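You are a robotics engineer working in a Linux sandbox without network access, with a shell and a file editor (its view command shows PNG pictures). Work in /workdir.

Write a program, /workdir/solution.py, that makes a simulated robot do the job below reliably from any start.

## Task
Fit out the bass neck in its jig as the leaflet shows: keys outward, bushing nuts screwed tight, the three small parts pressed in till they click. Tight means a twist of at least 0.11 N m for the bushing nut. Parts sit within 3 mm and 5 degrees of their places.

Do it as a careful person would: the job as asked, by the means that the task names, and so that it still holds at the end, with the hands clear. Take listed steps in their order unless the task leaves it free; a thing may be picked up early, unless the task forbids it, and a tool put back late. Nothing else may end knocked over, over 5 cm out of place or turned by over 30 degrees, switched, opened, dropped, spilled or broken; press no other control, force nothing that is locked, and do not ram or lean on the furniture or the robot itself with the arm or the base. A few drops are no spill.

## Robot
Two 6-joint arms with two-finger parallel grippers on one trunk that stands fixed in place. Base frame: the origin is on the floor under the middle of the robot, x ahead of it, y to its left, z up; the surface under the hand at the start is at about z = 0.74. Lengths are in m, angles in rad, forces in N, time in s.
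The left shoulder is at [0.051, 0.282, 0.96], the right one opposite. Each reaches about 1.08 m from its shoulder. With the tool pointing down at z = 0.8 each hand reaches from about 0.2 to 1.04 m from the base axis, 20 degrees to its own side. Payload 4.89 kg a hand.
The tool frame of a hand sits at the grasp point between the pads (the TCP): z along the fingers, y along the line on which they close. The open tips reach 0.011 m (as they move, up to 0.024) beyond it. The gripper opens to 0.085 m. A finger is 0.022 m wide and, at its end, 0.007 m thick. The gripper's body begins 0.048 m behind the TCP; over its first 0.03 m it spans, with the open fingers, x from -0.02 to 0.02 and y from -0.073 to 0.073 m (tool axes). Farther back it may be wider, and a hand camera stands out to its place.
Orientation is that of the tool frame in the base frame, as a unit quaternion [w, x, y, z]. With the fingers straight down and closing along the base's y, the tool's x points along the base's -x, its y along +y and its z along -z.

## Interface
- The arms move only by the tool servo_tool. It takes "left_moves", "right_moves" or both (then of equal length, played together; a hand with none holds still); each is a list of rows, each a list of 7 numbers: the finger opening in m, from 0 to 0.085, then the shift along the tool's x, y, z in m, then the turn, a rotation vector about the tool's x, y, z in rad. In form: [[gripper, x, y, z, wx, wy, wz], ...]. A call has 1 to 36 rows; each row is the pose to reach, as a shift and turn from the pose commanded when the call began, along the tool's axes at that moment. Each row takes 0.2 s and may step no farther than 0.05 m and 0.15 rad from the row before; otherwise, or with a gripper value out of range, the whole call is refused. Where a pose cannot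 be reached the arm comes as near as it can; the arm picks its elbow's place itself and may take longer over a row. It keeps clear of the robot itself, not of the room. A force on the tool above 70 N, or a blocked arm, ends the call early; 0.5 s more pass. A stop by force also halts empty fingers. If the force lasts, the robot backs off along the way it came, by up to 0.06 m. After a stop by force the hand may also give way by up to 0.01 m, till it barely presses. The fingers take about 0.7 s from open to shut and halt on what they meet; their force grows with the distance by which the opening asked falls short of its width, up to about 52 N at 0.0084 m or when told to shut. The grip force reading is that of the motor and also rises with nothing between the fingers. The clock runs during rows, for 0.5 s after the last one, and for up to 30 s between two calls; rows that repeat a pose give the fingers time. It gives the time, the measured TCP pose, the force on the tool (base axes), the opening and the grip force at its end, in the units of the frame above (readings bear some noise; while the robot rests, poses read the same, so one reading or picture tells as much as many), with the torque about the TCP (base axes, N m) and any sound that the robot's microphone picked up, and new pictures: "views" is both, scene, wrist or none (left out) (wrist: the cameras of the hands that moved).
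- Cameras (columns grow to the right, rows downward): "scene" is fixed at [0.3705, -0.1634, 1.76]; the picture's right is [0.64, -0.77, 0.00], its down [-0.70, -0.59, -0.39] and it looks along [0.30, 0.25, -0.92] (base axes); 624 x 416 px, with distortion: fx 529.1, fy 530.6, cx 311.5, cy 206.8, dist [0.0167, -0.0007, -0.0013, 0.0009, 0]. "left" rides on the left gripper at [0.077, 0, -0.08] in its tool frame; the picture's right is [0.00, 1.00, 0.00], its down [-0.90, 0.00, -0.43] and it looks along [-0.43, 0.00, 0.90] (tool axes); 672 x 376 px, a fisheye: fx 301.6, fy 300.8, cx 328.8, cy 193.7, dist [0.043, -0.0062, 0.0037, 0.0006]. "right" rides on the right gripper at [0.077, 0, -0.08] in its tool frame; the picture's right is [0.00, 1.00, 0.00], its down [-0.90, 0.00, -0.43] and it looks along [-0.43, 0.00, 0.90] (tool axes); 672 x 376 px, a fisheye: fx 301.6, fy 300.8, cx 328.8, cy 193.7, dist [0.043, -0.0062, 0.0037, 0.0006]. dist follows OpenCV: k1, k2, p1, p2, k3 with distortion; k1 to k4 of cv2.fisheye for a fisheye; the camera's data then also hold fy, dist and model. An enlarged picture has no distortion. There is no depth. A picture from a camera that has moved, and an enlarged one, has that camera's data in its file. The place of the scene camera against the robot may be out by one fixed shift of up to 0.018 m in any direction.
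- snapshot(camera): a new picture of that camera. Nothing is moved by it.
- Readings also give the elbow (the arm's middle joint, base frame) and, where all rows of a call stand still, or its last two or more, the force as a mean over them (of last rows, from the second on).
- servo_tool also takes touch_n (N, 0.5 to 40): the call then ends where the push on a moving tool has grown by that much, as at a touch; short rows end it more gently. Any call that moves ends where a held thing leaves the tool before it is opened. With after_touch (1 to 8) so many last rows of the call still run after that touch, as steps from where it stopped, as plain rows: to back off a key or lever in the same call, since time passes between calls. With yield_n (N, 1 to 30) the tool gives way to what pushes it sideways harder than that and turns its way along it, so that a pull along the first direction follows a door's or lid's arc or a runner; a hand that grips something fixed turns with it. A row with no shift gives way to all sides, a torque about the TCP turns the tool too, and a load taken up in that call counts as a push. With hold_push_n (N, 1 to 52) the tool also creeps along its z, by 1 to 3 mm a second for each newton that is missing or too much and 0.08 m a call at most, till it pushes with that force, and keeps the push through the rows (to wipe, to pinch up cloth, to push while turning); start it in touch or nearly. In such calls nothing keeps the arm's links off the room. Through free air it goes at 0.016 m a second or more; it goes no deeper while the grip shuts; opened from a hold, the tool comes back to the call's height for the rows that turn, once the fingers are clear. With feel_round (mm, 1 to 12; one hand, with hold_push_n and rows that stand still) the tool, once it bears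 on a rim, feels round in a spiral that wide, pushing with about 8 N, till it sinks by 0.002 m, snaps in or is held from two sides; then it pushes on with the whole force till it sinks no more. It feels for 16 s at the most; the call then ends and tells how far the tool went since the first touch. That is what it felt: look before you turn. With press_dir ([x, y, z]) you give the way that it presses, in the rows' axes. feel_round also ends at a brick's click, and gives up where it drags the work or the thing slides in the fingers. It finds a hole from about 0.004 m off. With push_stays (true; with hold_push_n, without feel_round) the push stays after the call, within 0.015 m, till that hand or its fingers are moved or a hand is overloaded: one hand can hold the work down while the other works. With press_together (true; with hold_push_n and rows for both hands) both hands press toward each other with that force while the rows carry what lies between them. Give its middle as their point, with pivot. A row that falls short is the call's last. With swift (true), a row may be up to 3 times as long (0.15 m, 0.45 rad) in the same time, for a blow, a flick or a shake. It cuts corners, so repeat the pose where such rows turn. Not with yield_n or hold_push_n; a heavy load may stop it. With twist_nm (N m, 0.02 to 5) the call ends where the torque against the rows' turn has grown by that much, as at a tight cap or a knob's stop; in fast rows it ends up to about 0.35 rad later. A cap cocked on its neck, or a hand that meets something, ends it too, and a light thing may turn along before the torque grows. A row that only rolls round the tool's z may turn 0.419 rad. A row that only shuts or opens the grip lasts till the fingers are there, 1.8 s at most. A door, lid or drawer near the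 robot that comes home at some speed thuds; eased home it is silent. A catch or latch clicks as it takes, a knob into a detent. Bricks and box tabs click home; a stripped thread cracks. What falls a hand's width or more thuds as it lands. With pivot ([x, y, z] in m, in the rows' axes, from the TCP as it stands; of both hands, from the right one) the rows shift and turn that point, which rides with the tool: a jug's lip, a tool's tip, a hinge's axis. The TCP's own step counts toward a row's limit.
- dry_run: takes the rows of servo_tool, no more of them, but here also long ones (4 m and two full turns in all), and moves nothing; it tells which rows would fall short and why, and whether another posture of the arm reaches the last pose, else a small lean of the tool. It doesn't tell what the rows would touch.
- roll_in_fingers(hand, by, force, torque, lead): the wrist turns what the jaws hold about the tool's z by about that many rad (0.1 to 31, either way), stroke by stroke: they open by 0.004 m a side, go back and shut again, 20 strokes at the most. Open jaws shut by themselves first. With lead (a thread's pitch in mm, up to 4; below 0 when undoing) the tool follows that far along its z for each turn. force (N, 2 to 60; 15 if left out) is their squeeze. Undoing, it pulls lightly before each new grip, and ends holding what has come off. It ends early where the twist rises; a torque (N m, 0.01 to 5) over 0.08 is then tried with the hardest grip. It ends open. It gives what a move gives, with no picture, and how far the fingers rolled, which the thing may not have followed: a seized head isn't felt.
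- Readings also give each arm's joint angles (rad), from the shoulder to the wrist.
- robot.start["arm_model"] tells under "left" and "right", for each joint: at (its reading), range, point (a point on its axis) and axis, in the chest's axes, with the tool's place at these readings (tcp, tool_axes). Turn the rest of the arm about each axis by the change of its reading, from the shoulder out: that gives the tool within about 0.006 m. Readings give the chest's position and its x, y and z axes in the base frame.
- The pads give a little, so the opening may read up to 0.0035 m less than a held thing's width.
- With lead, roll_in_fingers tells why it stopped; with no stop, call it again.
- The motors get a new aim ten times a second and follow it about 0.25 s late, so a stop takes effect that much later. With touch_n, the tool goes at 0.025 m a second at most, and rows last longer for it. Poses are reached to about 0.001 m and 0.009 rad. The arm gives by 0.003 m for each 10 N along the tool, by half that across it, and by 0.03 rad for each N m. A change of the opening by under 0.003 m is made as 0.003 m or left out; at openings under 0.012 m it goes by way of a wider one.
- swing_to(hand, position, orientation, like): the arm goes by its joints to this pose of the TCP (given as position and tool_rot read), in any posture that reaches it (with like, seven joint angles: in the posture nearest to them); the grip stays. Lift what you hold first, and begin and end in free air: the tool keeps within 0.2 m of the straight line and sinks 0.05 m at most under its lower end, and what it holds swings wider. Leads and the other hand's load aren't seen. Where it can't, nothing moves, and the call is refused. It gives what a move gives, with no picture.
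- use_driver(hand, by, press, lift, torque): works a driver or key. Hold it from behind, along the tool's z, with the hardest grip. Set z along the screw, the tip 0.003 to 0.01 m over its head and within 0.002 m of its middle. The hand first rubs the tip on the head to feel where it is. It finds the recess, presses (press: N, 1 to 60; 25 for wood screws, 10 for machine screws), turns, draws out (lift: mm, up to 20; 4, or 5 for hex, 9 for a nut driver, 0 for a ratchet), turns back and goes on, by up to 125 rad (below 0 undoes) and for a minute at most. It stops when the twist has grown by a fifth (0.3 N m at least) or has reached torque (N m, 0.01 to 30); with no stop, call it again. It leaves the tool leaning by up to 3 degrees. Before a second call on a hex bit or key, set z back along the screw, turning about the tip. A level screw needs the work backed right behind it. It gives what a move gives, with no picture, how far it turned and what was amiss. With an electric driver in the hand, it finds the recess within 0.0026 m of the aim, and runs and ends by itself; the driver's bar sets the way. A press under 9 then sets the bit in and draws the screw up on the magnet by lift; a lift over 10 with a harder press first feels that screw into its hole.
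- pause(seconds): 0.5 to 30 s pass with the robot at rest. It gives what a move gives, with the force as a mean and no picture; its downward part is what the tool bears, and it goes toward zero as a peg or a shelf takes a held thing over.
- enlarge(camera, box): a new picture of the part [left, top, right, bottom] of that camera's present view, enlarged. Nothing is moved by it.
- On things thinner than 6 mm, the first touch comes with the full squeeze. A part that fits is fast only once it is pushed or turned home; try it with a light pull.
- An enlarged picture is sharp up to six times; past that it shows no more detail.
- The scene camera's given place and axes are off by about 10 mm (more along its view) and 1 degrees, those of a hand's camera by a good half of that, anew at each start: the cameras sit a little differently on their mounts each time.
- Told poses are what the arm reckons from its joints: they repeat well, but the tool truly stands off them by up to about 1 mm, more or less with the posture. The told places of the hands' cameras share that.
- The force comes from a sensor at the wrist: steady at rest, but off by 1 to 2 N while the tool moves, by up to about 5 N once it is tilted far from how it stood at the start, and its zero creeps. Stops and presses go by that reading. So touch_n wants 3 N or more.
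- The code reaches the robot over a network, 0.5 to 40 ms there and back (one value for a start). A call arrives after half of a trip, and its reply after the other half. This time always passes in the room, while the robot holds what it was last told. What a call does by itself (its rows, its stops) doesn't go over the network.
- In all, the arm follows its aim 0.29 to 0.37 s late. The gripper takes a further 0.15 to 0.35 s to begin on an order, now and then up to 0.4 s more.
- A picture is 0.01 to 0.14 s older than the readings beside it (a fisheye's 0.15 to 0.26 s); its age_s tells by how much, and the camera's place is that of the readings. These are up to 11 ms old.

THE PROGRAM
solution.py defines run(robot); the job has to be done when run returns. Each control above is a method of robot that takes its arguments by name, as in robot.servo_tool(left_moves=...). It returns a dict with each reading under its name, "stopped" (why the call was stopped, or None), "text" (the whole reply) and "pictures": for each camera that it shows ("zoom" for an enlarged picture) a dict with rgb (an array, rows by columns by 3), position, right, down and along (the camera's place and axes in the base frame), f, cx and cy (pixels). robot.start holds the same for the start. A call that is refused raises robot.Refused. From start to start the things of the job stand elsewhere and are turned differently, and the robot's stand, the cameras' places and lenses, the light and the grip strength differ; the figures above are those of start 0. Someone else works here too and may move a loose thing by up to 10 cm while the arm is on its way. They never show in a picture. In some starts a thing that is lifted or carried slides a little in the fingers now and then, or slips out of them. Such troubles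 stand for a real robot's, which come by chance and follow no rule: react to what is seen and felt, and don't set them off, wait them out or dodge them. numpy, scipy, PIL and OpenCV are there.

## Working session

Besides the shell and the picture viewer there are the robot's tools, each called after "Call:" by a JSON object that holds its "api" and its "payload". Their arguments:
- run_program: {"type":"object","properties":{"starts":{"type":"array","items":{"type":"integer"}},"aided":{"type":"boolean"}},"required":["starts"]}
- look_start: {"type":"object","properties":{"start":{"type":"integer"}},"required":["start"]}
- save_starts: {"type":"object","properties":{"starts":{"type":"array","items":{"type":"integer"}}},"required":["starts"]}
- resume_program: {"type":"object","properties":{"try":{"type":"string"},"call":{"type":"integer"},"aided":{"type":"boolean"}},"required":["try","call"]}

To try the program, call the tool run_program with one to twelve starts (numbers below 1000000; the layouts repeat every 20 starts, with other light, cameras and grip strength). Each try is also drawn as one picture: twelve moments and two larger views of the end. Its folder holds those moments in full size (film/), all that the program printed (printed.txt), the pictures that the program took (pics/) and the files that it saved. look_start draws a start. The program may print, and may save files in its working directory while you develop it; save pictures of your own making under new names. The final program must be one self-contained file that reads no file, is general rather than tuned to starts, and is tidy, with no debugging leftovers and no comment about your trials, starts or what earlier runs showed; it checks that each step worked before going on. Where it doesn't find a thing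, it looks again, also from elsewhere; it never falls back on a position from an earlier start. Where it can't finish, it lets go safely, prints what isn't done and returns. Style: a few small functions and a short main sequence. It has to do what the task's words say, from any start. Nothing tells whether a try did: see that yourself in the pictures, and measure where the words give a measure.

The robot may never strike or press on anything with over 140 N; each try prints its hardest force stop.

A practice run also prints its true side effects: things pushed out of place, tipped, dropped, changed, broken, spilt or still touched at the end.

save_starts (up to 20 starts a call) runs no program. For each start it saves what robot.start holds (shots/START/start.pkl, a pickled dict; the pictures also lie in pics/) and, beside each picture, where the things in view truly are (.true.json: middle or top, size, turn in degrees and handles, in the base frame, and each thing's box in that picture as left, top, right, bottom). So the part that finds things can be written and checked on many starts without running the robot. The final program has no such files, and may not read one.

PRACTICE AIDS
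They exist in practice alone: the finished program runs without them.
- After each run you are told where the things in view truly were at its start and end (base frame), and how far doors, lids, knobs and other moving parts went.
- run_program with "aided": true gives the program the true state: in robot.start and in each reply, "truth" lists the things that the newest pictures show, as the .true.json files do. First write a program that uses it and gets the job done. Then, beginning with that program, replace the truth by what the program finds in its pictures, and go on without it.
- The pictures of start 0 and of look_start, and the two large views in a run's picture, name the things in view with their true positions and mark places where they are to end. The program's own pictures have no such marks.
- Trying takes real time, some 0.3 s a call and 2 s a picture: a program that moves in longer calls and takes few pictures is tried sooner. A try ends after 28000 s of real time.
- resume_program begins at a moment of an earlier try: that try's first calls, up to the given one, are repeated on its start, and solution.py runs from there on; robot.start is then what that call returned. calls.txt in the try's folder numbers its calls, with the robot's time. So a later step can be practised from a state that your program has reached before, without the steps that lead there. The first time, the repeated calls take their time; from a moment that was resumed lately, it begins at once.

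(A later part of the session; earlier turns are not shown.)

```bash
cd /workdir && cmp solution.py tmp/final_v3.py && echo same; sed -n 1000,1500p solution.py
```

```text
same
LIKELY, SURE, DOUBT = 0.85, 1.0, 0.2
PATIENCE = 9


def find_jig(bench, hand):
    """Finds the jig, and measures by it the camera's mount and the arm's offset."""
    for place in ((0.62, 0.1), (0.55, -0.15), (0.55, 0.3)):
        target = np.r_[place, TABLE]
        bench.go(hand, aim(target, 0.42, 0, 0.2))
        sure, guess = find_big([hand.look(target, 0.55)], JIG.shape, target + 0.024 * Z, (0.25, 0.3), AFLOAT)
        if sure > 0.7:
            break
    else:
        raise Trouble("the jig is not found")
    plate = apply(guess, 0.024 * Z)
    yaw = hand.heading(tool_pose(plate))
    stands = [tool_pose(plate + 0.2 * Z, yaw + a) for a in (2.35, 0.8, -0.8, -2.35)]
    stands += [tool_pose(plate + 0.06 * Z, yaw + a) for a in (-2.35, -0.8, 0.8, 2.35)]
    stands += [tool_pose(plate + 0.13 * Z + side * Y, yaw) for side in (-0.09, 0.09)]
    stands += [aim(plate, 0.24, yaw + a, 0.8) for a in (-0.7, 0.7)]
    views = [hand.look(plate, 0.25) for T in stands if hand.reaches(T) and hand.move(T, rest=2)]
    hand.mount, T = calibrate(views, JIG.shape, guess)
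    if not bench.things:
        bench.add(Thing(JIG, levelled(T)))
    hand.world = pose(bench.one(JIG).T[:3, 3] - T[:3, 3])


def look_at(bench, target, span, distance, yaws):
    """A picture of a place, from the steepest stand that is safe, or no picture."""
    for (farther, lean), hand, yaw in product(((1, 0.3), (1.2, 0.55), (1.5, 0.8)), bench.nearest_first(target), yaws):
        T = aim(target, distance * farther, yaw, lean)
        if bench.exposure(T, hand.opening) < 0 and hand.reaches(T) and attempt(bench, Bench.go, hand, T):
            return [hand.look(target, span)]
    return []


def look_round(bench, target, span, yaws=(0.9, 0.5, 1.4)):
    """Pictures of a place from its left and from its right."""
    return sum((look_at(bench, target, span, 0.2, side * np.array(yaws)) for side in (1, -1)), [])


def survey(bench, middle, half, yaw):
    """Pictures that cover the bench within half of the middle."""
    views = []
    along, across = (np.linspace(0.1 - reach, reach - 0.1, int(np.ceil(reach / 0.07)) - 1) for reach in half)
    for k, y in enumerate(across):
        for x in along[::(-1) ** k]:
            views += look_at(bench, middle + [x, y, 0], 0.33, 0.3, [yaw])
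    return views


def spots(bench, views, middle, half):
    """Places where the views show a small cluster of edges that no known big thing explains, the likeliest first,
    and for each how much of it is left without the long straight lines of the furniture."""
    grid, _, busy = plan(views, middle, half)
    busy = busy[::2, ::2]
    unknown = np.ones(busy.shape, np.uint8)
    for thing in bench.things:
        if thing.kind not in PARTS:
            points = apply(thing.T, thing.kind.shape.samples[:, :3])
            for u, v in np.round((points - grid[0, 0])[:, :2] / CELL).astype(int):
                cv2.circle(unknown, (int(u), int(v)), 1, 0, -1)
    lines = np.maximum(*(grey_opening(maximum_filter(busy, 3), size) for size in ((1, 35), (35, 1))))
    lump, apart = (gaussian_filter(edges * unknown, 2.8) - gaussian_filter(edges * unknown, 9)
                   for edges in (busy, (busy - lines).clip(0)))
    peaks = (lump == maximum_filter(lump, 7)) & (lump > 0.08)
    order = np.argsort(-(lump + apart)[peaks])[:80]
    return zip(grid[peaks][order], apart[peaks][order])


def room_round(points, others):
    """The least gap between the points and the others."""
    return min((shape.distance(apply(inv(T), points)).min() for shape, T in others), default=1)


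def clear_of(others, shape, found, count):
    """The first few of the scored poses in which the shape lies inside none of the others."""
    return list(islice((fit for fit in found if room_round(apply(fit[1], shape.points), others) > -4 * MM), count))


def judge(views, kind, T, others):
    """The merit of a part at T, and that part. It is high where the views bear the part out better than right
    beside it, lower where it would float or be sunk, and nil where it is known already or cannot lie.
    A string nut upside down shows no edge that an upright one lacks, so it has to fit clearly better."""
    shape, thing = kind.shape, Thing(kind, T)
    known = any(other is shape and norm(Thing(kind, place).core - thing.core) < 7 * MM for other, place in others)
    nearest = room_round(thing.cloud, others)
    stable = any(abs(np.degrees(tilt_of(T)) - lie[0]) < 8 for lie in kind.lies)
    if known or nearest < (-7 if tilt_of(T) < 0.1 else -3) * MM or nearest > 3 * MM and not stable:
        return 0, thing
    along = np.cross(np.cross(Z, T[:3, 1]), Z)
    sides = [side / norm(side) for side in (along, -along, np.cross(along, Z), np.cross(Z, along))]
    offsets = [side * (np.ptp(thing.points @ side) + 2 * MM) for side in sides]
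    beside = max(evidence(views, shape, pose(offset) @ T, others) for offset in offsets)
    unrest = np.interp(abs(min(nearest, thing.points[:, 2].min() - TABLE)), [1.2 * MM, 3.5 * MM], [0, 0.35])
    score = scan(views, shape, [T], np.zeros((1, 3)), others)[0][0] + evidence(views, shape, T, others)
    score -= 0.15 * (kind is STRING_NUT and tilt_of(T) > INVERTED)
    shown, whole = (sum(len(view.outline(shape, T, hiding)[0]) for view in views) for hiding in (others, ()))
    return (score - 0.5 * beside - unrest) * min(1, 1.7 * shown / (whole + 1)), thing


def clutter(views, thing, others):
    """How many edges there are round a thing; it is high among the drawings of a leaflet."""
    shape, foot = thing.kind.shape, np.r_[thing.middle[:2], thing.points[:, 2].min()]
    return plan(views, foot, [shape.radius + 0.02] * 2, [*others, (shape, thing.T)])[2].mean()


def resting_fits(views, kind, found, others):
    """The judged parts that the best of the scored poses lead to, either way round."""
    for score, T in clear_of(others, kind.shape, found, 2):
        for U in (T, turned(T, apply(T, kind.shape.middle), np.pi * Z)) if score > 0.15 else ():
            yield judge(views, kind, refine(views, kind.shape, U, RESTING, (2, 1.4, 1, 0.7, 0.4), others), others)


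def leaning_fits(views, kind, T, others):
    """The same for a part that lies about as at T, but tipped up by something under it."""
    shape, floor, ticks = kind.shape, apply(T, kind.shape.points)[:, 2].min(), np.arange(-0.6, 0.61, 0.15)
    poses = [turned(T, apply(T, shape.middle), turn) for turn in product(ticks, ticks, (-0.1, 0, 0.1))]
    poses = [raised(U, floor - apply(U, shape.points)[:, 2].min()) for U in poses]
    for _, U in clear_of(others, shape, scan(views[:2], shape, poses, square(8 * MM, 1 * MM)), 1):
        turn = min(0.15, 2.5 * MM / shape.radius)
        U = climb(views[:2], shape, U, (2 * MM, turn, turn, turn), (2, 1, 1, 0.5))[1]
        merit, thing = judge(views, kind, refine(views, shape, U, ASLANT, (1, 0.7, 0.4), others), others)
        yield merit - 0.12, thing


def identify(bench, views, kinds, near, closely=False, last=None):
    """The merit of the part that best explains what the views show near a point, and that part. Closely,
    all its ways to rest are tried, and leaning ones too. Last is the part as it was last seen."""
    others, levels = bench.solids(near, within=0.07), bench.levels(near)
    views = [view for view in views if view.free(near + level(ring(0.015, corners=4), 0)).all()]
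    views = sorted(views, key=lambda view: norm(view.project(near) - view.centre))[:4]
    fits, rough = [(0, None)], {kind: [] for kind in kinds}
    if views and last:
        fits = ranked([*fits, *resting_fits(views, last.kind, [(1, last.T)], others)])
    for rank, kind in product(range(6), kinds):
        if views and rank < len(kind.lies) and (fits[0][0] < SURE or closely and kind is fits[0][1].kind):
            poses = [pose([*near[:2], height]) @ T for height in levels for T in kind.rests(*kind.lies[rank])]
            found = scan(views[:2], kind.shape, poses, square(0.019, 1.5 * MM))
            fits = ranked([*fits, *resting_fits(views, kind, found, others)])
            rough[kind] = ranked(rough[kind] + found[:2])
    for rank, kind in product(range(3), kinds):
        if views and closely and fits[0][0] < SURE - 0.12:
            fits = ranked([*fits, *leaning_fits(views, kind, rough[kind][rank][1], others)])
    merit, thing = fits[0]
    return merit and merit - 1.5 * max(0, clutter(views, thing, others) - 0.22), thing


def examine(bench, kinds, near, last=None):
    """Looks closely at a place, and from more sides if in doubt. Gives by how much the likeliest part
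    passes its proof, and that part, which is noted if it passes. It counts for it that it is where it was,
    and against it that the fingers have come for it in vain."""
    views = look_round(bench, near, 0.12)
    merit, thing = identify(bench, views, kinds, near, True, last)
    if thing and -1.5 * DOUBT < merit - thing.kind.proof < DOUBT:
        views += look_round(bench, thing.core, 0.12, (2.3, 1.9, 0.2))
        merit, thing = identify(bench, views, kinds, thing.core, True, thing)
    if not thing:
        return -1, None
    stays = bool(last) and norm(last.core - thing.core) < 6 * MM
    in_vain = min(2, sum(norm(place - thing.core) < 15 * MM for place in bench.sought_at))
    margin = merit - thing.kind.proof + DOUBT * (1.25 * stays - 0.5 * in_vain - (len(views) < 2))
    if tilt_of(thing.T) < 0.07:
        thing.T = turned(thing.T, thing.middle, swing(thing.T[:3, 2], Z))
    if margin > 0:
        bench.add(thing)
    return margin, thing


def missing(bench, kinds):
    return [kind for kind in kinds if len(bench.all(kind)) < kind.count]


def find_neck_and_board(bench, views, kinds, middle, half):
    for kind in missing(bench, kinds):
        terms, others = (views, kind.shape, middle + 0.005 * Z, half), bench.solids(middle, within=1)
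        sure, T = find_big(*terms, others=others)
        if kind is NECK and sure < 0.7:
            sure, T = ranked([(sure, T), find_aslant(*terms, others)])[0]
        if sure > 0.55:
            bench.add(Thing(kind, T))


def find_parts(bench, views, kinds, middle, half):
    """Examines the spots that look much like a missing part, and then those that most look like anything.
    Gives what has nearly passed."""
    def worth_a_look(near):
        parts = [thing for thing in bench.things if thing.kind in PARTS]
        return missing(bench, kinds) and all(t.distance([[*near[:2], t.middle[2]]]) > 6 * MM for t in parts)

    def look_closer(near, guess):
        examined.append(examine(bench, sorted(missing(bench, kinds), key=lambda kind: kind is not guess), near))

    doubts, examined = [], []
    for near, apart in spots(bench, views, middle, half):
        merit, guess = identify(bench, views, missing(bench, kinds), near) if worth_a_look(near) else (0, None)
        if merit > LIKELY:
            look_closer(guess.core, guess.kind)
        elif merit > 0:
            doubts.append((merit + 2 * min(apart, 0.25), near, guess.kind))
    for _, near, guess in ranked(doubts)[:3 + len(views) // 3]:
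        if worth_a_look(near):
            look_closer(near, guess)
    return [thing for margin, thing in ranked(examined) if -DOUBT < margin <= 0]


def comb(bench, kinds, middle, half, yaw):
    """Notes the missing things that lie within half of the middle; gives the doubtful ones."""
    views = survey(bench, middle, half, yaw)
    if not views:
        return []
    find_neck_and_board(bench, views, [kind for kind in kinds if kind not in PARTS], middle, half + 0.06)
    return find_parts(bench, views, [kind for kind in kinds if kind in PARTS], middle, half + 0.03)


def comb_bench(bench, kinds):
    """Looks for the missing things all over the bench, each time from a new side."""
    if missing(bench, kinds) and bench.vain_searches < PATIENCE:
        middle = bench.one(JIG).T[:3, 3] + [-0.03, -0.14, 0.01]
        comb(bench, kinds, middle, np.array([0.3, 0.5]), 0.7 * np.sin(2.1 * bench.vain_searches))
        bench.vain_searches += bool(missing(bench, kinds))


def retrace(bench, kind):
    """Looks for a part round the place where it was lost, and right there; gives the doubtful finds."""
    place = bench.lost_at[kind][:2]
    doubtful = comb(bench, [kind], np.r_[place, TABLE + 0.01], np.array([0.15, 0.15]), 0)
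    if missing(bench, [kind]):
        margin, thing = examine(bench, [kind], np.r_[place, bench.levels(place)[-1] + 8 * MM])
        doubtful += [thing] if -DOUBT < margin <= 0 else []
    return doubtful


def search(bench, kinds):
    """Looks for what is missing; for the neck first, since it may cover or carry a part. If that is in vain,
    the likeliest thing near the place of the loss gets the benefit of the doubt."""
    if missing(bench, [NECK]):
        comb_bench(bench, (NECK, BOARD, *PARTS))
    doubtful = [retrace(bench, kind)[:1] for kind in missing(bench, kinds) if kind in PARTS and kind in bench.lost_at]
    comb_bench(bench, kinds)
    for thing in sum(doubtful, []):
        if missing(bench, [thing.kind]):
            bench.add(thing)
    comb_bench(bench, kinds)


def take_stock(bench):
    for hand in bench.hands[::-1]:
        find_jig(bench, hand)
    search(bench, (NECK, BOARD, *PARTS))


# ---------------------------------------------------------------- handling

CAMERA_UP, CAMERA_DOWN = np.radians([-62, 43])


@dataclass
class Load:
    """A held thing, its width and its pose in the tool's frame."""
    thing: Thing
    width: float
    held: np.ndarray


def top(options):
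    return max((option[0] for option in options), default=-np.inf)


def best(options, trouble):
    """The rest of the option with the greatest merit."""
    options = ranked(option for option in options if option[0] > -np.inf)
    if not options:
        raise Trouble(trouble)
    return options[0][1:]


def look_between(hand, kind, T):
    """A picture of the part of a thing that lies at the fingertips of a tool at T."""
    return hand.look(apply(T, 0.02 * Z), min(0.2, 3 * kind.shape.radius + 0.04))


def pick(bench, hand, thing, grip, width, room=ROOM, low=False):
    """Takes a thing with the tool at the pose grip in its frame; low is a light grip close over what it lies on."""
    kind, others = thing.kind, bench.solids(thing.middle, thing)
    hand.opening = width + 2 * room
    bench.failed_at.append(thing.T @ grip)
    bench.give_up(thing)
    across = (thing.T @ grip)[:3, 1]
    up = (Z - across[2] * across) / (1 - across[2] ** 2)
    bench.go(hand, pose(0.045 * up) @ thing.T @ grip)
    view = look_between(hand, kind, thing.T @ grip)
    found = refine([view], kind.shape, thing.T, LYING, (2, 1.2, 0.7, 0.4), others)
    if evidence([view], kind.shape, found, others) < 0.35:
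        raise Trouble(f"the {kind.name} is not where it was")
    thing.T, T = found, found @ grip
    hand.settle(pose(0.04 * up) @ T, within=1 * MM)
    touched = hand.touch_down(T[2, 3] + 4 * MM, step=5 * MM, up=up)
    if not touched:
        hand.settle(pose(4 * MM * up) @ T, within=0.5 * MM)
        touched = hand.touch_down(T[2, 3] - 3 * MM * low, up=up)
    if touched and hand.T[2, 3] > T[2, 3] + 2 * MM:
        raise Trouble(f"the fingers land on something at the {kind.name}")
    if touched:
        hand.rise(tip_reach(width) - tip_reach(hand.opening) + 0.4 * MM)
    hand.grip(width - 5 * MM if low else 0)
    held = inv(grip)
    held[[0, 2], 3] = (inv(hand.T) @ thing.T)[[0, 2], 3]
    hand.load = Load(thing, max(hand.width, width), held)
    if not (hand.holds and hand.rise(0.03) and hand.holds):
        raise Trouble(f"the {kind.name} is not in the hand")
    bench.failed_at, bench.sought_at = [], []


def carry(bench, hand, goal):
    """Brings the load to a pose. Where the neck has to be turned round, that is done in front of the jig."""
    goal = goal @ inv(hand.load.held)
    if hand.load.thing.kind is NECK and gap(hand.T, goal)[1] > 0.5:
        place = [bench.one(JIG).T[0, 3] - 0.07, goal[1, 3], max(goal[2, 3], CRUISE)]
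        for T in (hand.T, goal):
            bench.go(hand, pose(place, T[:3, :3]))
    bench.go(hand, goal)
    if not hand.holds:
        raise Trouble(f"the {hand.load.thing.kind.name} has slipped out")


def release(hand, room=ROOM):
    hand.grip(hand.load.width + 2 * room)
    hand.load = None
    hand.rise(0.04)


def resting_places(bench, hand, pitch):
    """Poses of the tool, at a pitch, in which its load is down on a free part of the bench, with their merits."""
    load, jig = hand.load, bench.one(JIG).T[:3, 3]
    places = np.array([[max(0.34, jig[0] - x), jig[1] - y, TABLE + 0.01]
                       for x in (0.14, 0.19, 0.24) for y in np.arange(-0.15, 0.46, 0.05)])
    room = np.min([thing.distance(places) for thing in bench.things], axis=0).clip(0, 0.08)
    worth = 30 * room - norm(places - hand.T[:3, 3], axis=1)
    tips = level(rect(-0.011, 0.011, 0, 0), tip_reach(load.width))
    points = np.r_[apply(load.held, load.thing.kind.shape.points), tips]
    for k, yaw in product(np.argsort(-worth)[:8], np.radians(ROUND)):
        T = tool_pose((0, 0, 0), yaw, pitch)
        middle = apply(T @ load.held, load.thing.kind.shape.middle)
        T[:3, 3] = [*(places[k] - middle)[:2], TABLE - apply(T, points)[:, 2].min()]
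        laid = Thing(load.thing.kind, T @ load.held)
        handy = tilt_of(laid.T) < 0.5 or any(h.reaches(hold[1]) for h in bench.hands for hold in turning_holds(laid))
        yield worth[k] + 2 * handy + bench.ease(hand, raised(T, 2 * MM), load.width + 6 * ROOM), T


def neck_places(bench, hand):
    """The same for the neck. Where it has lain aslant, something may be hidden."""
    load, jig = hand.load, bench.one(JIG).T
    side = UPTURNED if load.held[2, 2] > 0 else np.eye(4)
    cloud = np.concatenate([thing.cloud[::3] for thing in bench.things + [load.thing] * (not load.thing.on_table)])
    for x, y, turn, yaw in product(np.arange(0, 0.5, 0.05), np.arange(-0.24, 0.2, 0.03), (0, 180), range(-30, 31, 15)):
        bed = jig @ pose([x, y, 0], rot(np.radians(turn + yaw) * Z))
        room = norm((abs(apply(inv(bed), cloud)[:, :2]) - [0.255, 0.04]).clip(0), axis=1).min()
        ends = apply(bed, level(rect(-0.255, 0.255, -0.03, 0.03), 0))
        if room > 0 and ends[:, 0].min() > 0.32:
            T = bed @ side @ pose(-NECK.shape.middle * X) @ inv(load.held)
            outside = max(0, bench.beyond(ends).max())
            yield 60 * min(room, 0.03) - 30 * outside - 0.1 * gap(T, hand.T)[1] + bench.ease(hand, T, OPEN), T


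def set_down(bench, hand, pitch=0.0, above=0.025):
    """Lays the load down on a free place, coming straight down from above."""
    load = hand.load
    places = neck_places(bench, hand) if load.thing.kind is NECK else resting_places(bench, hand, pitch)
    load.thing.T = best(places, "there is no free place on the bench")[0] @ load.held
    carry(bench, hand, raised(load.thing.T, above))
    hand.touch_down(hand.T[2, 3] - above + 7 * MM, step=5 * MM) or hand.touch_down(hand.T[2, 3] - 0.012)
    load.thing.T = raised(load.thing.T, max(0, (hand.T @ load.held)[2, 3] - load.thing.T[2, 3]))
    release(hand, 3 * ROOM)
    bench.add(load.thing)


def closing(thing, T):
    """Gives the merit of a hold with the fingertips at T, the tool's pose round what lies between them, and
    the width of that. What widens toward the tips would be squeezed out."""
    x, y, z = apply(inv(T), thing.cloud).T
    across, upper, inner = (y[(abs(x) < side * MM) & (z < -end * MM)] for side, end in ((11, 0), (11, 1.5), (9.5, 1.5)))
    if len(inner) and np.ptp(inner) > max(5 * MM, np.ptp(across) - 3 * MM):
        width = np.ptp(across)
        yield 2 * (np.ptp(upper) - width) / MM, T @ pose([0, across.min() + width / 2, -tip_reach(width)]), width


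def turning_holds(thing):
    """Ways to take a part that does not stand by a leaning hand, and to turn it toward upright."""
    tilt, inverted = tilt_of(thing.T), tilt_of(thing.T) > INVERTED
    (along, depth), lean = np.multiply(thing.kind.pivot[:2], MM), np.radians(thing.kind.pivot[2])
    point = apply(thing.T, along * Z)
    height = point[2] - max(thing.points[:, 2].min(), TABLE) - depth * np.cos(lean)
    yaws = bearing(thing.T[:3, 0 if inverted else 2]) + np.radians([*thing.kind.turns, 180] if inverted else [0])
    for yaw, side, above in product(yaws, (1, -1), (0.5 * MM, 3.5 * MM)):
        aside = max(-6 * MM, 11 * MM - (height - above) / np.sin(lean))
        pitch = np.clip(side * (lean - tilt), CAMERA_UP, CAMERA_DOWN)
        left = tilt - abs(pitch - side * lean)
        tips = tool_pose(point, yaw + np.pi * (side > 0), side * lean) @ pose([-side * aside, 0, depth])
        true_to_faces = thing.kind.is_round or abs(tips[:3, 1] @ thing.T[:3, :2]).max() > 0.98
        if aside < 11 * MM and (true_to_faces and left < 0.45 or inverted):
            yield from ((4 - left - 100 * above, T, width, pitch) for _, T, width in closing(thing, tips))


def pinches(thing, ahead):
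    """Ways to take a part from straight above and to leave it as it lies. Where there is little room,
    the fingers may stand off its middle, and at a yaw counted from ahead rather than square to it."""
    tilt = tilt_of(thing.T)
    own = bearing(thing.T[:3, 2 if UPRIGHT < tilt < INVERTED else 0])
    any_way = thing.kind.is_round and not UPRIGHT < tilt < INVERTED
    yaws = np.r_[own + np.radians(range(0, 360, 90)), ahead + np.radians(range(0, 360, 15))]
    usual = thing.T[2, 3] + thing.kind.hold[1] * MM if tilt < UPRIGHT else thing.core[2] - 3 * MM
    heights = {usual, np.clip(thing.points[:, 2].max() - 4 * MM, usual, usual + 4 * MM)}
    for yaw, aside, tips in product(yaws, np.linspace(-7 * MM, 7 * MM, 5), heights):
        askew = abs(np.sin(2 * (yaw - own))) * (not any_way)
        for worth, T, width in closing(thing, tool_pose([*thing.core[:2], tips], yaw) @ pose(aside * X)):
            yield worth - askew - 30 * abs(aside) - 40 * (tips - usual), T, width, 0


def hold_options(bench, thing):
    """Ways to take a part and lay it down again: their merit, the hand, its pose, width, room and last pitch."""
    holds = [*pinches(thing, yaw_of(bench.one(JIG).T)), *(turning_holds(thing) if tilt_of(thing.T) > UPRIGHT else ())]
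    options = []
    for (worth, T, width, pitch), hand, room in product(ranked(holds), bench.hands, (ROOM, 2.5 * MM)):
        if worth > top(options):
            options.append((worth + bench.ease(hand, T, width + 2 * room), hand, T, width, room, pitch))
    return options


def shift(bench, thing):
    """Brings a part to a free place, and nearer to upright if it can."""
    options = hold_options(bench, thing)
    if top(options) == -np.inf:
        bench.give_up(thing)
    hand, T, width, room, pitch = best(options, f"the {thing.kind.name} cannot be gripped")
    pick(bench, hand, thing, inv(thing.T) @ T, width, room, low=pitch != 0)
    set_down(bench, hand, pitch)


def handovers(bench, neck):
    """Ways to pass the upturned neck on: their merit, the hands, their grips, and its poses down, on edge and up."""
    def rated(hand, grips, *poses):
        return [(worth + sum(bench.ease(hand, T @ grip, opening) for T in poses), grip) for worth, grip in grips]

    opening, place = NECK.hold[0] * MM + 2 * ROOM, [bench.one(JIG).T[0, 3] - 0.08, -0.05, TABLE + 0.2]
    from_behind = [(worth, UPTURNED @ raised(grip, -3 * MM)) for worth, grip in NECK.grips()]
    for (giver, taker), yaw, roll in product((bench.hands, bench.hands[::-1]), (35, 145, 215, 325), (1, -1)):
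        poses = [pose(place, rot(np.radians(yaw) * Z) @ rot(roll * angle * X)) @ pose(-NECK.shape.middle)
                 for angle in (np.pi, np.pi / 2, 0)]
        gives = rated(giver, from_behind, neck.T, *poses[:2])
        takes = rated(taker, NECK.grips(), *poses[1:])
        for (a, give), (b, take) in product(gives, takes):
            if abs(give[0, 3] - take[0, 3]) > 0.035:
                yield a + b, giver, taker, give, take, poses


def turn_over(bench, neck):
    """Passes a neck that lies on its face from one hand to the other, which lays it down face up."""
    giver, taker, give, take, (down, on_edge, up) = best(handovers(bench, neck), "the neck cannot be turned over")
    pick(bench, giver, neck, give, NECK.hold[0] * MM)
    carry(bench, giver, down)
    taker.opening, passed = OPEN, False
    if giver.move(on_edge @ give) and taker.move(*(on_edge @ raised(take, back) for back in (0.15, 0.05)), rest=2):
        taker.grip(0 if taker.move(on_edge @ take, step=5 * MM, touch_n=6) else OPEN)
        passed = taker.holds
    if passed:
        taker.load, giver.load = Load(neck, giver.load.width, inv(take)), None
    free, holder = (giver, taker) if passed else (taker, giver)
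    free.grip(OPEN)
    free.move(free.T @ pose(-0.15 * Z))
    bench.park(free)
    holder.move(up @ take if passed else down @ give)
    set_down(bench, holder, above=0.17)


def let_go(bench):
    """Frees the hands after trouble, and lifts them. A neck that has fallen may have scattered the loose parts."""
    for hand in bench.hands:
        if hand.load:
            hand.grip(hand.opening)
        if hand.load and not hand.holds:
            for thing in bench.loose(PARTS) if hand.load.thing.kind is NECK else ():
                bench.drop(thing)
            bench.lost_at[hand.load.thing.kind], width, hand.load = hand.T[:3, 3], hand.load.width, None
            hand.grip(width + 2 * ROOM)
        hand.rise(max(0.001, CRUISE - hand.T[2, 3]))
        if hand.load:
            set_down(bench, hand, np.arcsin(-hand.T[2, 0]))


def withdraw(bench):
    """Takes the hands away; what one of them still holds is lowered till it rests, and let go."""
    for hand in bench.hands:
        if hand.load:
            hand.touch_down(TABLE, step=5 * MM)
            release(hand)
        bench.park(hand)


# ---------------------------------------------------------------- fitting
```

```bash
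cd /workdir && sed -n 1500,1810p solution.py; ls runs/044_start148 | head; head -c 1500 runs/044_start148/calls.txt
```

```text
TIGHT, PROUD = 0.16, 4 * MM
CORNERS = level([(1, 1), (-1, -1), (1, -1), (-1, 1)], 0)
MISSES = np.r_[np.zeros((2, 3)), 0.45 * CORNERS, CORNERS] * MM


def look_again(bench, thing):
    """The thing as it lies now, or None if it has gone."""
    bench.drop(thing)
    if thing.kind is not NECK:
        margin, thing = examine(bench, [thing.kind], thing.core, thing)
        return thing if margin > 0 else None
    views = sum((look_at(bench, apply(thing.T, [x, 0, 0.02]), 0.25, 0.22, [0]) for x in (0.02, 0.2, 0.38)), [])
    others = bench.solids(thing.middle, within=0.3)
    T = refine(views, NECK.shape, thing.T, AFLOAT, (4, 3, 2, 1, 0.6, 0.4), others)
    if evidence(views, NECK.shape, T, others) < 0.5:
        return None
    bench.add(Thing(NECK, T))
    return bench.one(NECK)


def fitting_options(bench, thing, seat):
    """Ways to take an upright thing to a seat: their merit, the hand, the grip, and the turn about the seat's axis."""
    opening = thing.kind.hold[0] * MM + 2 * ROOM
    turns = [pose(R=rot(turn * Z)) for turn in np.radians(thing.kind.turns)]
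    for hand, (worth, grip) in product(bench.hands, thing.kind.grips()):
        worth += bench.ease(hand, thing.T @ grip, opening)
        for turn in turns if worth > -np.inf else ():
            yield worth + bench.ease(hand, raised(seat @ turn @ grip, 4 * MM), opening, thing), hand, grip, turn


def fetch(bench, step):
    """Takes a loose thing of the step's kind, ready for fitting; gives the hand and the seat in the base's frame."""
    kind, seat = step.kind, bench.one(step.base).T @ step.seat
    for _ in range(7):
        if kind is not NECK and not bench.loose([kind]):
            uncover(bench)
        search(bench, [kind])
        if not bench.loose([kind]):
            raise Trouble(f"no loose {kind.name} is found")
        thing = look_again(bench, min(bench.loose([kind]), key=lambda thing: norm(thing.middle - seat[:3, 3])))
        if thing and kind is NECK and tilt_of(thing.T) > np.pi / 2:
            thing = turn_over(bench, thing)
        if not thing:
            continue
        options = list(fitting_options(bench, thing, seat)) if kind is NECK or tilt_of(thing.T) < UPRIGHT else []
        if kind is NECK or top(options) > -0.8 or top(options) > top(hold_options(bench, thing)) - 0.4:
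            hand, grip, turn = best(options, "the neck is out of the fingers' reach")
            pick(bench, hand, thing, grip, kind.hold[0] * MM)
            if abs(hand.width - kind.hold[0] * MM) > 3 * MM:
                raise Trouble(f"the {kind.name} sits askew in the fingers")
            return hand, step.seat @ turn
        shift(bench, thing)
    raise Trouble(f"the {kind.name} does not come to stand")


def uncover(bench):
    """Moves the neck to a free place, if it is loose and lies on something."""
    if any(not neck.on_table for neck in bench.loose([NECK])):
        set_down(bench, fetch(bench, LAY_NECK)[0])


def base_in_view(bench, hand, view, base, near, held=()):
    """The pose of the base as a close picture, and a wider one from the same stand, show it round a point."""
    slack = np.array([2 * MM, 2 * MM, 0.01 * MM, 1e-4, 1e-4, 0.005])
    views, others = [view, hand.look(near, 0.17)], [*bench.solids(near, base), *held]
    return refine(views, base.kind.shape, base.T, slack, (1.5, 1, 0.6, 0.4), others, frame=pose(near))


def sight(bench, hand, base, seat):
    """Measures the load, which may have slid, and the base in one picture; gives the tool's pose that seats it.
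    The more the load would have tipped in the fingers, the better the picture has to bear that out."""
    def likeliest(scored):
        return ranked((score - 0.05 * (U is not kept) - 2 * gap(T, U)[1] ** 2, U) for score, U in scored)

    def fitted(U):
        return refine([view], kind.shape, U, slack, (1, 0.7, 0.4, 0.3), frame=pads)

    kind, tool = hand.load.thing.kind, hand.T
    view, pads, T = look_between(hand, kind, tool), tool @ pose(0.016 * Z), tool @ hand.load.held
    depth, twist = (2 if kind is NECK else 0.01) * MM, 1e-4 if kind is STRING_NUT else 0.05
    slack = np.array([3 * MM, 0.5 * MM, depth, 0.01, 0.015, twist])
    kept, tipped = fitted(T), [turned(T, pads[:3, 3], pitch * tool[:3, 1]) for pitch in np.arange(-0.4, 0.41, 0.05)]
    slid = likeliest(scan([view], kind.shape, tipped, np.arange(-0.012, 0.012, 0.5 * MM)[:, None] * tool[:3, 0]))
    fits = [kept, *(fitted(U) for _, U in slid[:3])]
    sure, T = likeliest((evidence([view], kind.shape, U, reach=0.3), U) for U in fits)[0]
    if sure < 0.3 or not hand.holds:
        raise Trouble(f"the {kind.name} is not seen in the hand")
    hand.load.held = inv(tool) @ T
    found = base_in_view(bench, hand, view, base, pads[:3, 3], [(kind.shape, T)])
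    return found @ seat @ inv(hand.load.held)


def feel_rim(bench, hand, base, seat):
    """Sets the load on the rim beside its seat, and learns from that how far it stands out of the fingers."""
    aside, rim, _ = np.multiply(hand.load.thing.kind.entry, MM)
    beside = pose(base.T[:3, :3] @ [aside, aside, 0]) @ raised(sight(bench, hand, base, seat), rim)
    hand.settle(raised(beside, 0.014), within=0.6 * MM)
    if not (hand.touch_down(beside[2, 3] + 3 * MM, step=4 * MM) or hand.touch_down(beside[2, 3] - 4 * MM)):
        raise Trouble(f"the {hand.load.thing.kind.name} does not meet the rim")
    hand.load.held = inv(hand.T) @ raised(hand.T @ hand.load.held, beside[2, 3] - hand.T[2, 3])


def insert(bench, step):
    """Fetches a part, puts it into its seat and lets go of it."""
    hand, seat = fetch(bench, step)
    base, thing = bench.one(step.base), hand.load.thing
    _, rim, sink = np.multiply(step.kind.entry, MM)
    hand.heard = ""
    carry(bench, hand, raised(base.T @ seat, rim + 0.02))
    feel_rim(bench, hand, base, seat)
    for miss in MISSES:
        hand.rise(8 * MM)
        goal = sight(bench, hand, base, seat) @ pose(miss)
        hand.settle(raised(goal, rim + 2 * MM))
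        hand.touch_down(goal[2, 3] - 2 * MM)
        if hand.T[2, 3] < goal[2, 3] + rim - 0.6 * MM:
            hand.push(8)
        if hand.T[2, 3] < goal[2, 3] + rim - sink and hand.holds or "snap" in hand.heard:
            thing.T, thing.step, thing.hand, thing.grip = base.T @ seat, step, hand, inv(hand.load.held)
            release(hand)
            bench.add(thing)
            return thing
    raise Trouble(f"the {step.kind.name} does not go in")


def inspect(bench, thing):
    """Looks at a part that has been put in; gives its seat as its hand reckons it, and how high it stands over that."""
    hand, base, shape = thing.hand, bench.one(thing.step.base), thing.kind.shape
    hand.opening = thing.kind.hold[0] * MM + 2 * ROOM
    bench.go(hand, raised(thing.T @ thing.grip, 0.04))
    view, others = look_between(hand, thing.kind, thing.T @ thing.grip), bench.solids(thing.middle, thing)
    seat = base_in_view(bench, hand, view, base, thing.middle) @ inv(base.T) @ thing.T
    turned = [seat @ pose(R=rot(turn * Z)) for turn in (np.arange(0, 1, 0.1) if thing.kind is NUT else [0])]
    shifts = [(up * Z + aside * hand.T[:3, 1]) * MM for up, aside in product(np.arange(-2, 9, 0.5), (0, -1, 1))]
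    T = scan([view], shape, turned, np.array(shifts), others)[0][1]
    T = refine([view], shape, T, np.array([0.4 * MM, 0.4 * MM, 3 * MM, 0.03, 0.03, 0.1]), (1, 0.6, 0.4), others)
    if evidence([view], shape, T, others) < 0.4:
        bench.drop(thing)
        raise Trouble(f"the {thing.kind.name} is not in its seat")
    return seat, T[2, 3] - seat[2, 3]


def set_head(bench, step):
    head = bench.used_for(step) or insert(bench, step)
    if inspect(bench, head)[1] > PROUD:
        bench.drop(head)
        raise Trouble("the machine head is not down in its pocket")
    head.done = True


def screw_nut(bench, step):
    nut = bench.used_for(step) or insert(bench, step)
    seat, height = inspect(bench, nut)
    hand, goal = nut.hand, seat @ nut.grip
    hand.settle(raised(goal, 0.036))
    hand.touch_down(goal[2, 3] + max(height, 2 * MM), step=4 * MM)
    for _ in range(6):
        hand.settle(pose([*goal[:2, 3], min(hand.T[2, 3], goal[2, 3] + max(height, 2 * MM))], hand.T[:3, :3]))
        tight, height = hand.roll(31, lead=1.0, torque=TIGHT), 3 * MM
        if tight:
            break
    hand.rise(0.04)
    if inspect(bench, nut)[1] > PROUD or not tight:
        raise Trouble("the bushing nut has not come down tight")
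    nut.done = True


def press(part, seat, height):
    """Presses with shut fingers, harder and harder, till the part clicks."""
    hand, crown = part.hand, apply(seat, part.kind.shape.points[:, 2].max() * Z)
    home = pose(crown + tip_reach(0) * Z, (seat @ part.grip)[:3, :3])
    hand.grip(0)
    hand.settle(raised(home, max(height, 0) + 6 * MM))
    hand.touch_down(home[2, 3] - 2 * MM)
    for force in (20, 35, 52, 52):
        if "snap" not in hand.heard:
            hand.push(force)
    hand.rise(0.03)


def press_in(bench, step):
    """A part that does not click counts as loose again, to be taken out and put in anew."""
    part = bench.used_for(step) or insert(bench, step)
    if "snap" not in part.hand.heard:
        press(part, *inspect(bench, part))
    if "snap" not in part.hand.heard:
        part.step = None
    if not part.step or inspect(bench, part)[1] > PROUD:
        raise Trouble(f"the {step.kind.name} has not clicked home")
    part.done = True


def heads_stand(bench):
    """Tells whether the machine heads are all seen equally well in their pockets, and forgets those that are not."""
    views, fits = look_round(bench, apply(bench.one(JIG).T, 0.04 * Z), 0.22), []
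    for head in bench.all(HEAD):
        others = bench.solids(head.middle, head)
        T = refine(views, HEAD.shape, head.T, RESTING, (1.5, 1, 0.6), others)
        fits.append((evidence(views, HEAD.shape, T, others) * (gap(T, head.T)[0] < 3 * MM), head))
    for sure, head in fits:
        if sure < max(0.36, 0.72 * top(fits)):
            bench.drop(head)
    return not missing(bench, [HEAD])


def hemmed_in(bench, thing):
    return top(hold_options(bench, thing)) < -0.6


def clear_way(bench, neck):
    """Shifts the loose parts that the neck, once it is laid, would rest on or keep the fingers from."""
    for _ in range(8):
        near = [thing for thing in bench.loose(PARTS) if neck.distance([thing.middle]) < 0.06]
        bench.things.append(neck)
        blocked = [thing for thing in near if neck.distance(thing.points).min() < 4 * MM or hemmed_in(bench, thing)]
        bench.things.remove(neck)
        if not blocked:
            return True
        thing = look_again(bench, blocked[0])
        if thing and not bench.one(NECK).on_table and hemmed_in(bench, thing):
            return False
        if thing:
            shift(bench, thing)
        search(bench, PARTS)
    return False


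def lower_neck(bench, hand, step):
    """Brings the holes of the neck down over the posts."""
    jig = bench.one(JIG)
    carry(bench, hand, raised(jig.T @ step.seat, 0.085))
    for miss in MISSES[:3]:
        hand.move(raised(sight(bench, hand, jig, step.seat), 0.05), step=0.02, rest=2)
        goal = sight(bench, hand, jig, step.seat) @ pose(2 * miss)
        hand.settle(raised(goal, 0.045))
        hand.touch_down(goal[2, 3] - 3 * MM, step=4 * MM, force=6)
        if hand.T[2, 3] < goal[2, 3] + 2.8 * MM:
            return release(hand)
        hand.rise(goal[2, 3] + 0.075 - hand.T[2, 3])
    raise Trouble("the neck does not go over the posts")


def lay_neck(bench, step):
    seat = bench.one(JIG).T @ step.seat
    search(bench, (NECK, *PARTS))
    if missing(bench, [NECK]):
        raise Trouble("the neck is not found")
    if not (heads_stand(bench) and clear_way(bench, Thing(NECK, seat))) or missing(bench, PARTS):
        uncover(bench)
        raise Trouble("the jig is not ready for the neck")
    lower_neck(bench, fetch(bench, step)[0], step)
    bench.add(Thing(NECK, seat))
    neck = look_again(bench, bench.one(NECK))
    if not neck or norm(neck.points - Thing(NECK, seat).points, axis=1).max() > 5 * MM or not heads_stand(bench):
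        raise Trouble("the neck does not lie in its place")
    neck.T, neck.step, neck.done = levelled(neck.T, seat[2, 3]), step, True


# ---------------------------------------------------------------- the leaflet

TRIES = 10


@dataclass(eq=False)
class Step:
    """Something to do with a thing of a kind, whose seat is a pose in the frame of the base."""
    do: object
    kind: Kind
    base: Kind
    seat: np.ndarray


def seat_at(x, y, z, yaw=0):
    return pose(np.array([x, y, z]) * MM, rot(np.radians(yaw) * Z))


LAY_NECK = Step(lay_neck, NECK, JIG, seat_at(0, 0, 32))
LEAFLET = [
    *(Step(set_head, HEAD, JIG, seat_at(x, y, 18, 180 * (y < 0))) for x, y in POSTS),
    LAY_NECK,
    *(Step(screw_nut, NUT, NECK, seat_at(x, y, 9.7)) for x, y in POSTS),
    Step(press_in, STRING_NUT, NECK, seat_at(108.5, 0, 18.2)),
    Step(press_in, COVER, NECK, seat_at(81, 0, 10.2)),
    Step(press_in, RETAINER, NECK, seat_at(52, 0, 7)),
]


def to_do(bench):
    return [step for step in LEAFLET if not any(thing.step is step and thing.done for thing in bench.things)]


def work(bench):
    """Takes the first step that is not done; after trouble, frees the hands and takes it again."""
    taken = []
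    while to_do(bench) and taken.count(to_do(bench)[0]) < TRIES:
        step = to_do(bench)[0]
        taken.append(step)
        if not attempt(bench, step.do, step) and not any(attempt(bench, let_go) for _ in range(3)):
            break


def run(robot):
    bench = Bench(robot)
    if attempt(bench, take_stock) or attempt(bench, take_stock):
        work(bench)
    attempt(bench, withdraw)
    left = [step.kind.name for step in to_do(bench)]
    print("Not done: " + ", ".join(left) if left else "The neck is fitted out.")
calls.txt
film
film.png
pics
printed.txt
solution.py
1 4.6 s servo_tool
2 5.6 s servo_tool
3 10.2 s servo_tool
4 11.4 s servo_tool
5 11.4 s enlarge
6 16.5 s servo_tool
7 19.9 s servo_tool
8 19.9 s enlarge
9 24.3 s servo_tool
10 24.3 s enlarge
11 28.9 s servo_tool
12 28.9 s enlarge
13 33.4 s servo_tool
14 33.4 s enlarge
15 35.8 s servo_tool
16 35.8 s enlarge
17 40.2 s servo_tool
18 40.2 s enlarge
19 44.8 s servo_tool
20 44.8 s enlarge
21 49.2 s servo_tool
22 49.2 s enlarge
23 53.9 s servo_tool
24 56.0 s servo_tool
25 56.0 s enlarge
26 58.7 s servo_tool
27 58.7 s enlarge
28 62.5 s servo_tool
29 62.5 s enlarge
30 67.1 s servo_tool
31 68.9 s servo_tool
32 68.9 s enlarge
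33 75.4 s servo_tool
34 77.8 s servo_tool
35 82.3 s servo_tool
36 84.3 s servo_tool
37 84.3 s enlarge
38 89.5 s servo_tool
39 90.7 s servo_tool
40 90.7 s enlarge
41 95.2 s servo_tool
42 95.2 s enlarge
43 99.8 s servo_tool
44 99.8 s enlarge
45 104.2 s servo_tool
46 104.2 s enlarge
47 106.6 s servo_tool
48 106.6 s enlarge
49 111.0 s servo_tool
50 111.0 s enlarge
51 115.7 s servo_tool
52 115.7 s enlarge
53 120.1 s servo_tool
54 120.1 s enlarge
55 124.7 s servo_tool
56 126.9 s servo_tool
57 126.9 s enlarge
58 129.5 s servo_tool
59 129.5 s enlarge
60 133.4 s servo_tool
61 133.4 s enlarge
62 138.0 s servo_tool
63 139.8 s servo_tool
64 139.8 s enlarge
65 146.1 s servo_tool
66 148.3 s servo_tool
67 151.1 s servo_tool
68 151.1 s enlarge
69 153.7 s servo_tool
70 153.7 s enlarge
71 155.7 s servo_tool
72 155.7 s enlarge
73 158.3 s servo_tool
74 158.4 s enlarge
75 160.4 s servo_
```

```bash
cd /workdir && python3 - <<'E'
import glob, cv2, numpy as np
runs = sorted(glob.glob('runs/043_start*')) + sorted(glob.glob('runs/044_start*'))
tiles = []
for r in runs:
    p = sorted(glob.glob(r + '/pics/*.png') + glob.glob(r + '/pics/*.jpg'), key=lambda s: int(s.split('/')[-1].split('_')[0]))[-1]
    im = cv2.resize(cv2.imread(p), (480, 250))
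    cv2.putText(im, r.split('start')[1], (6, 22), 0, 0.7, (0, 255, 255), 2)
    tiles.append(im)
cv2.imwrite('tmp/ends.png', np.vstack([np.hstack(tiles[i:i + 3]) for i in range(0, 12, 3)]))
E
```

```text
(no output)
```

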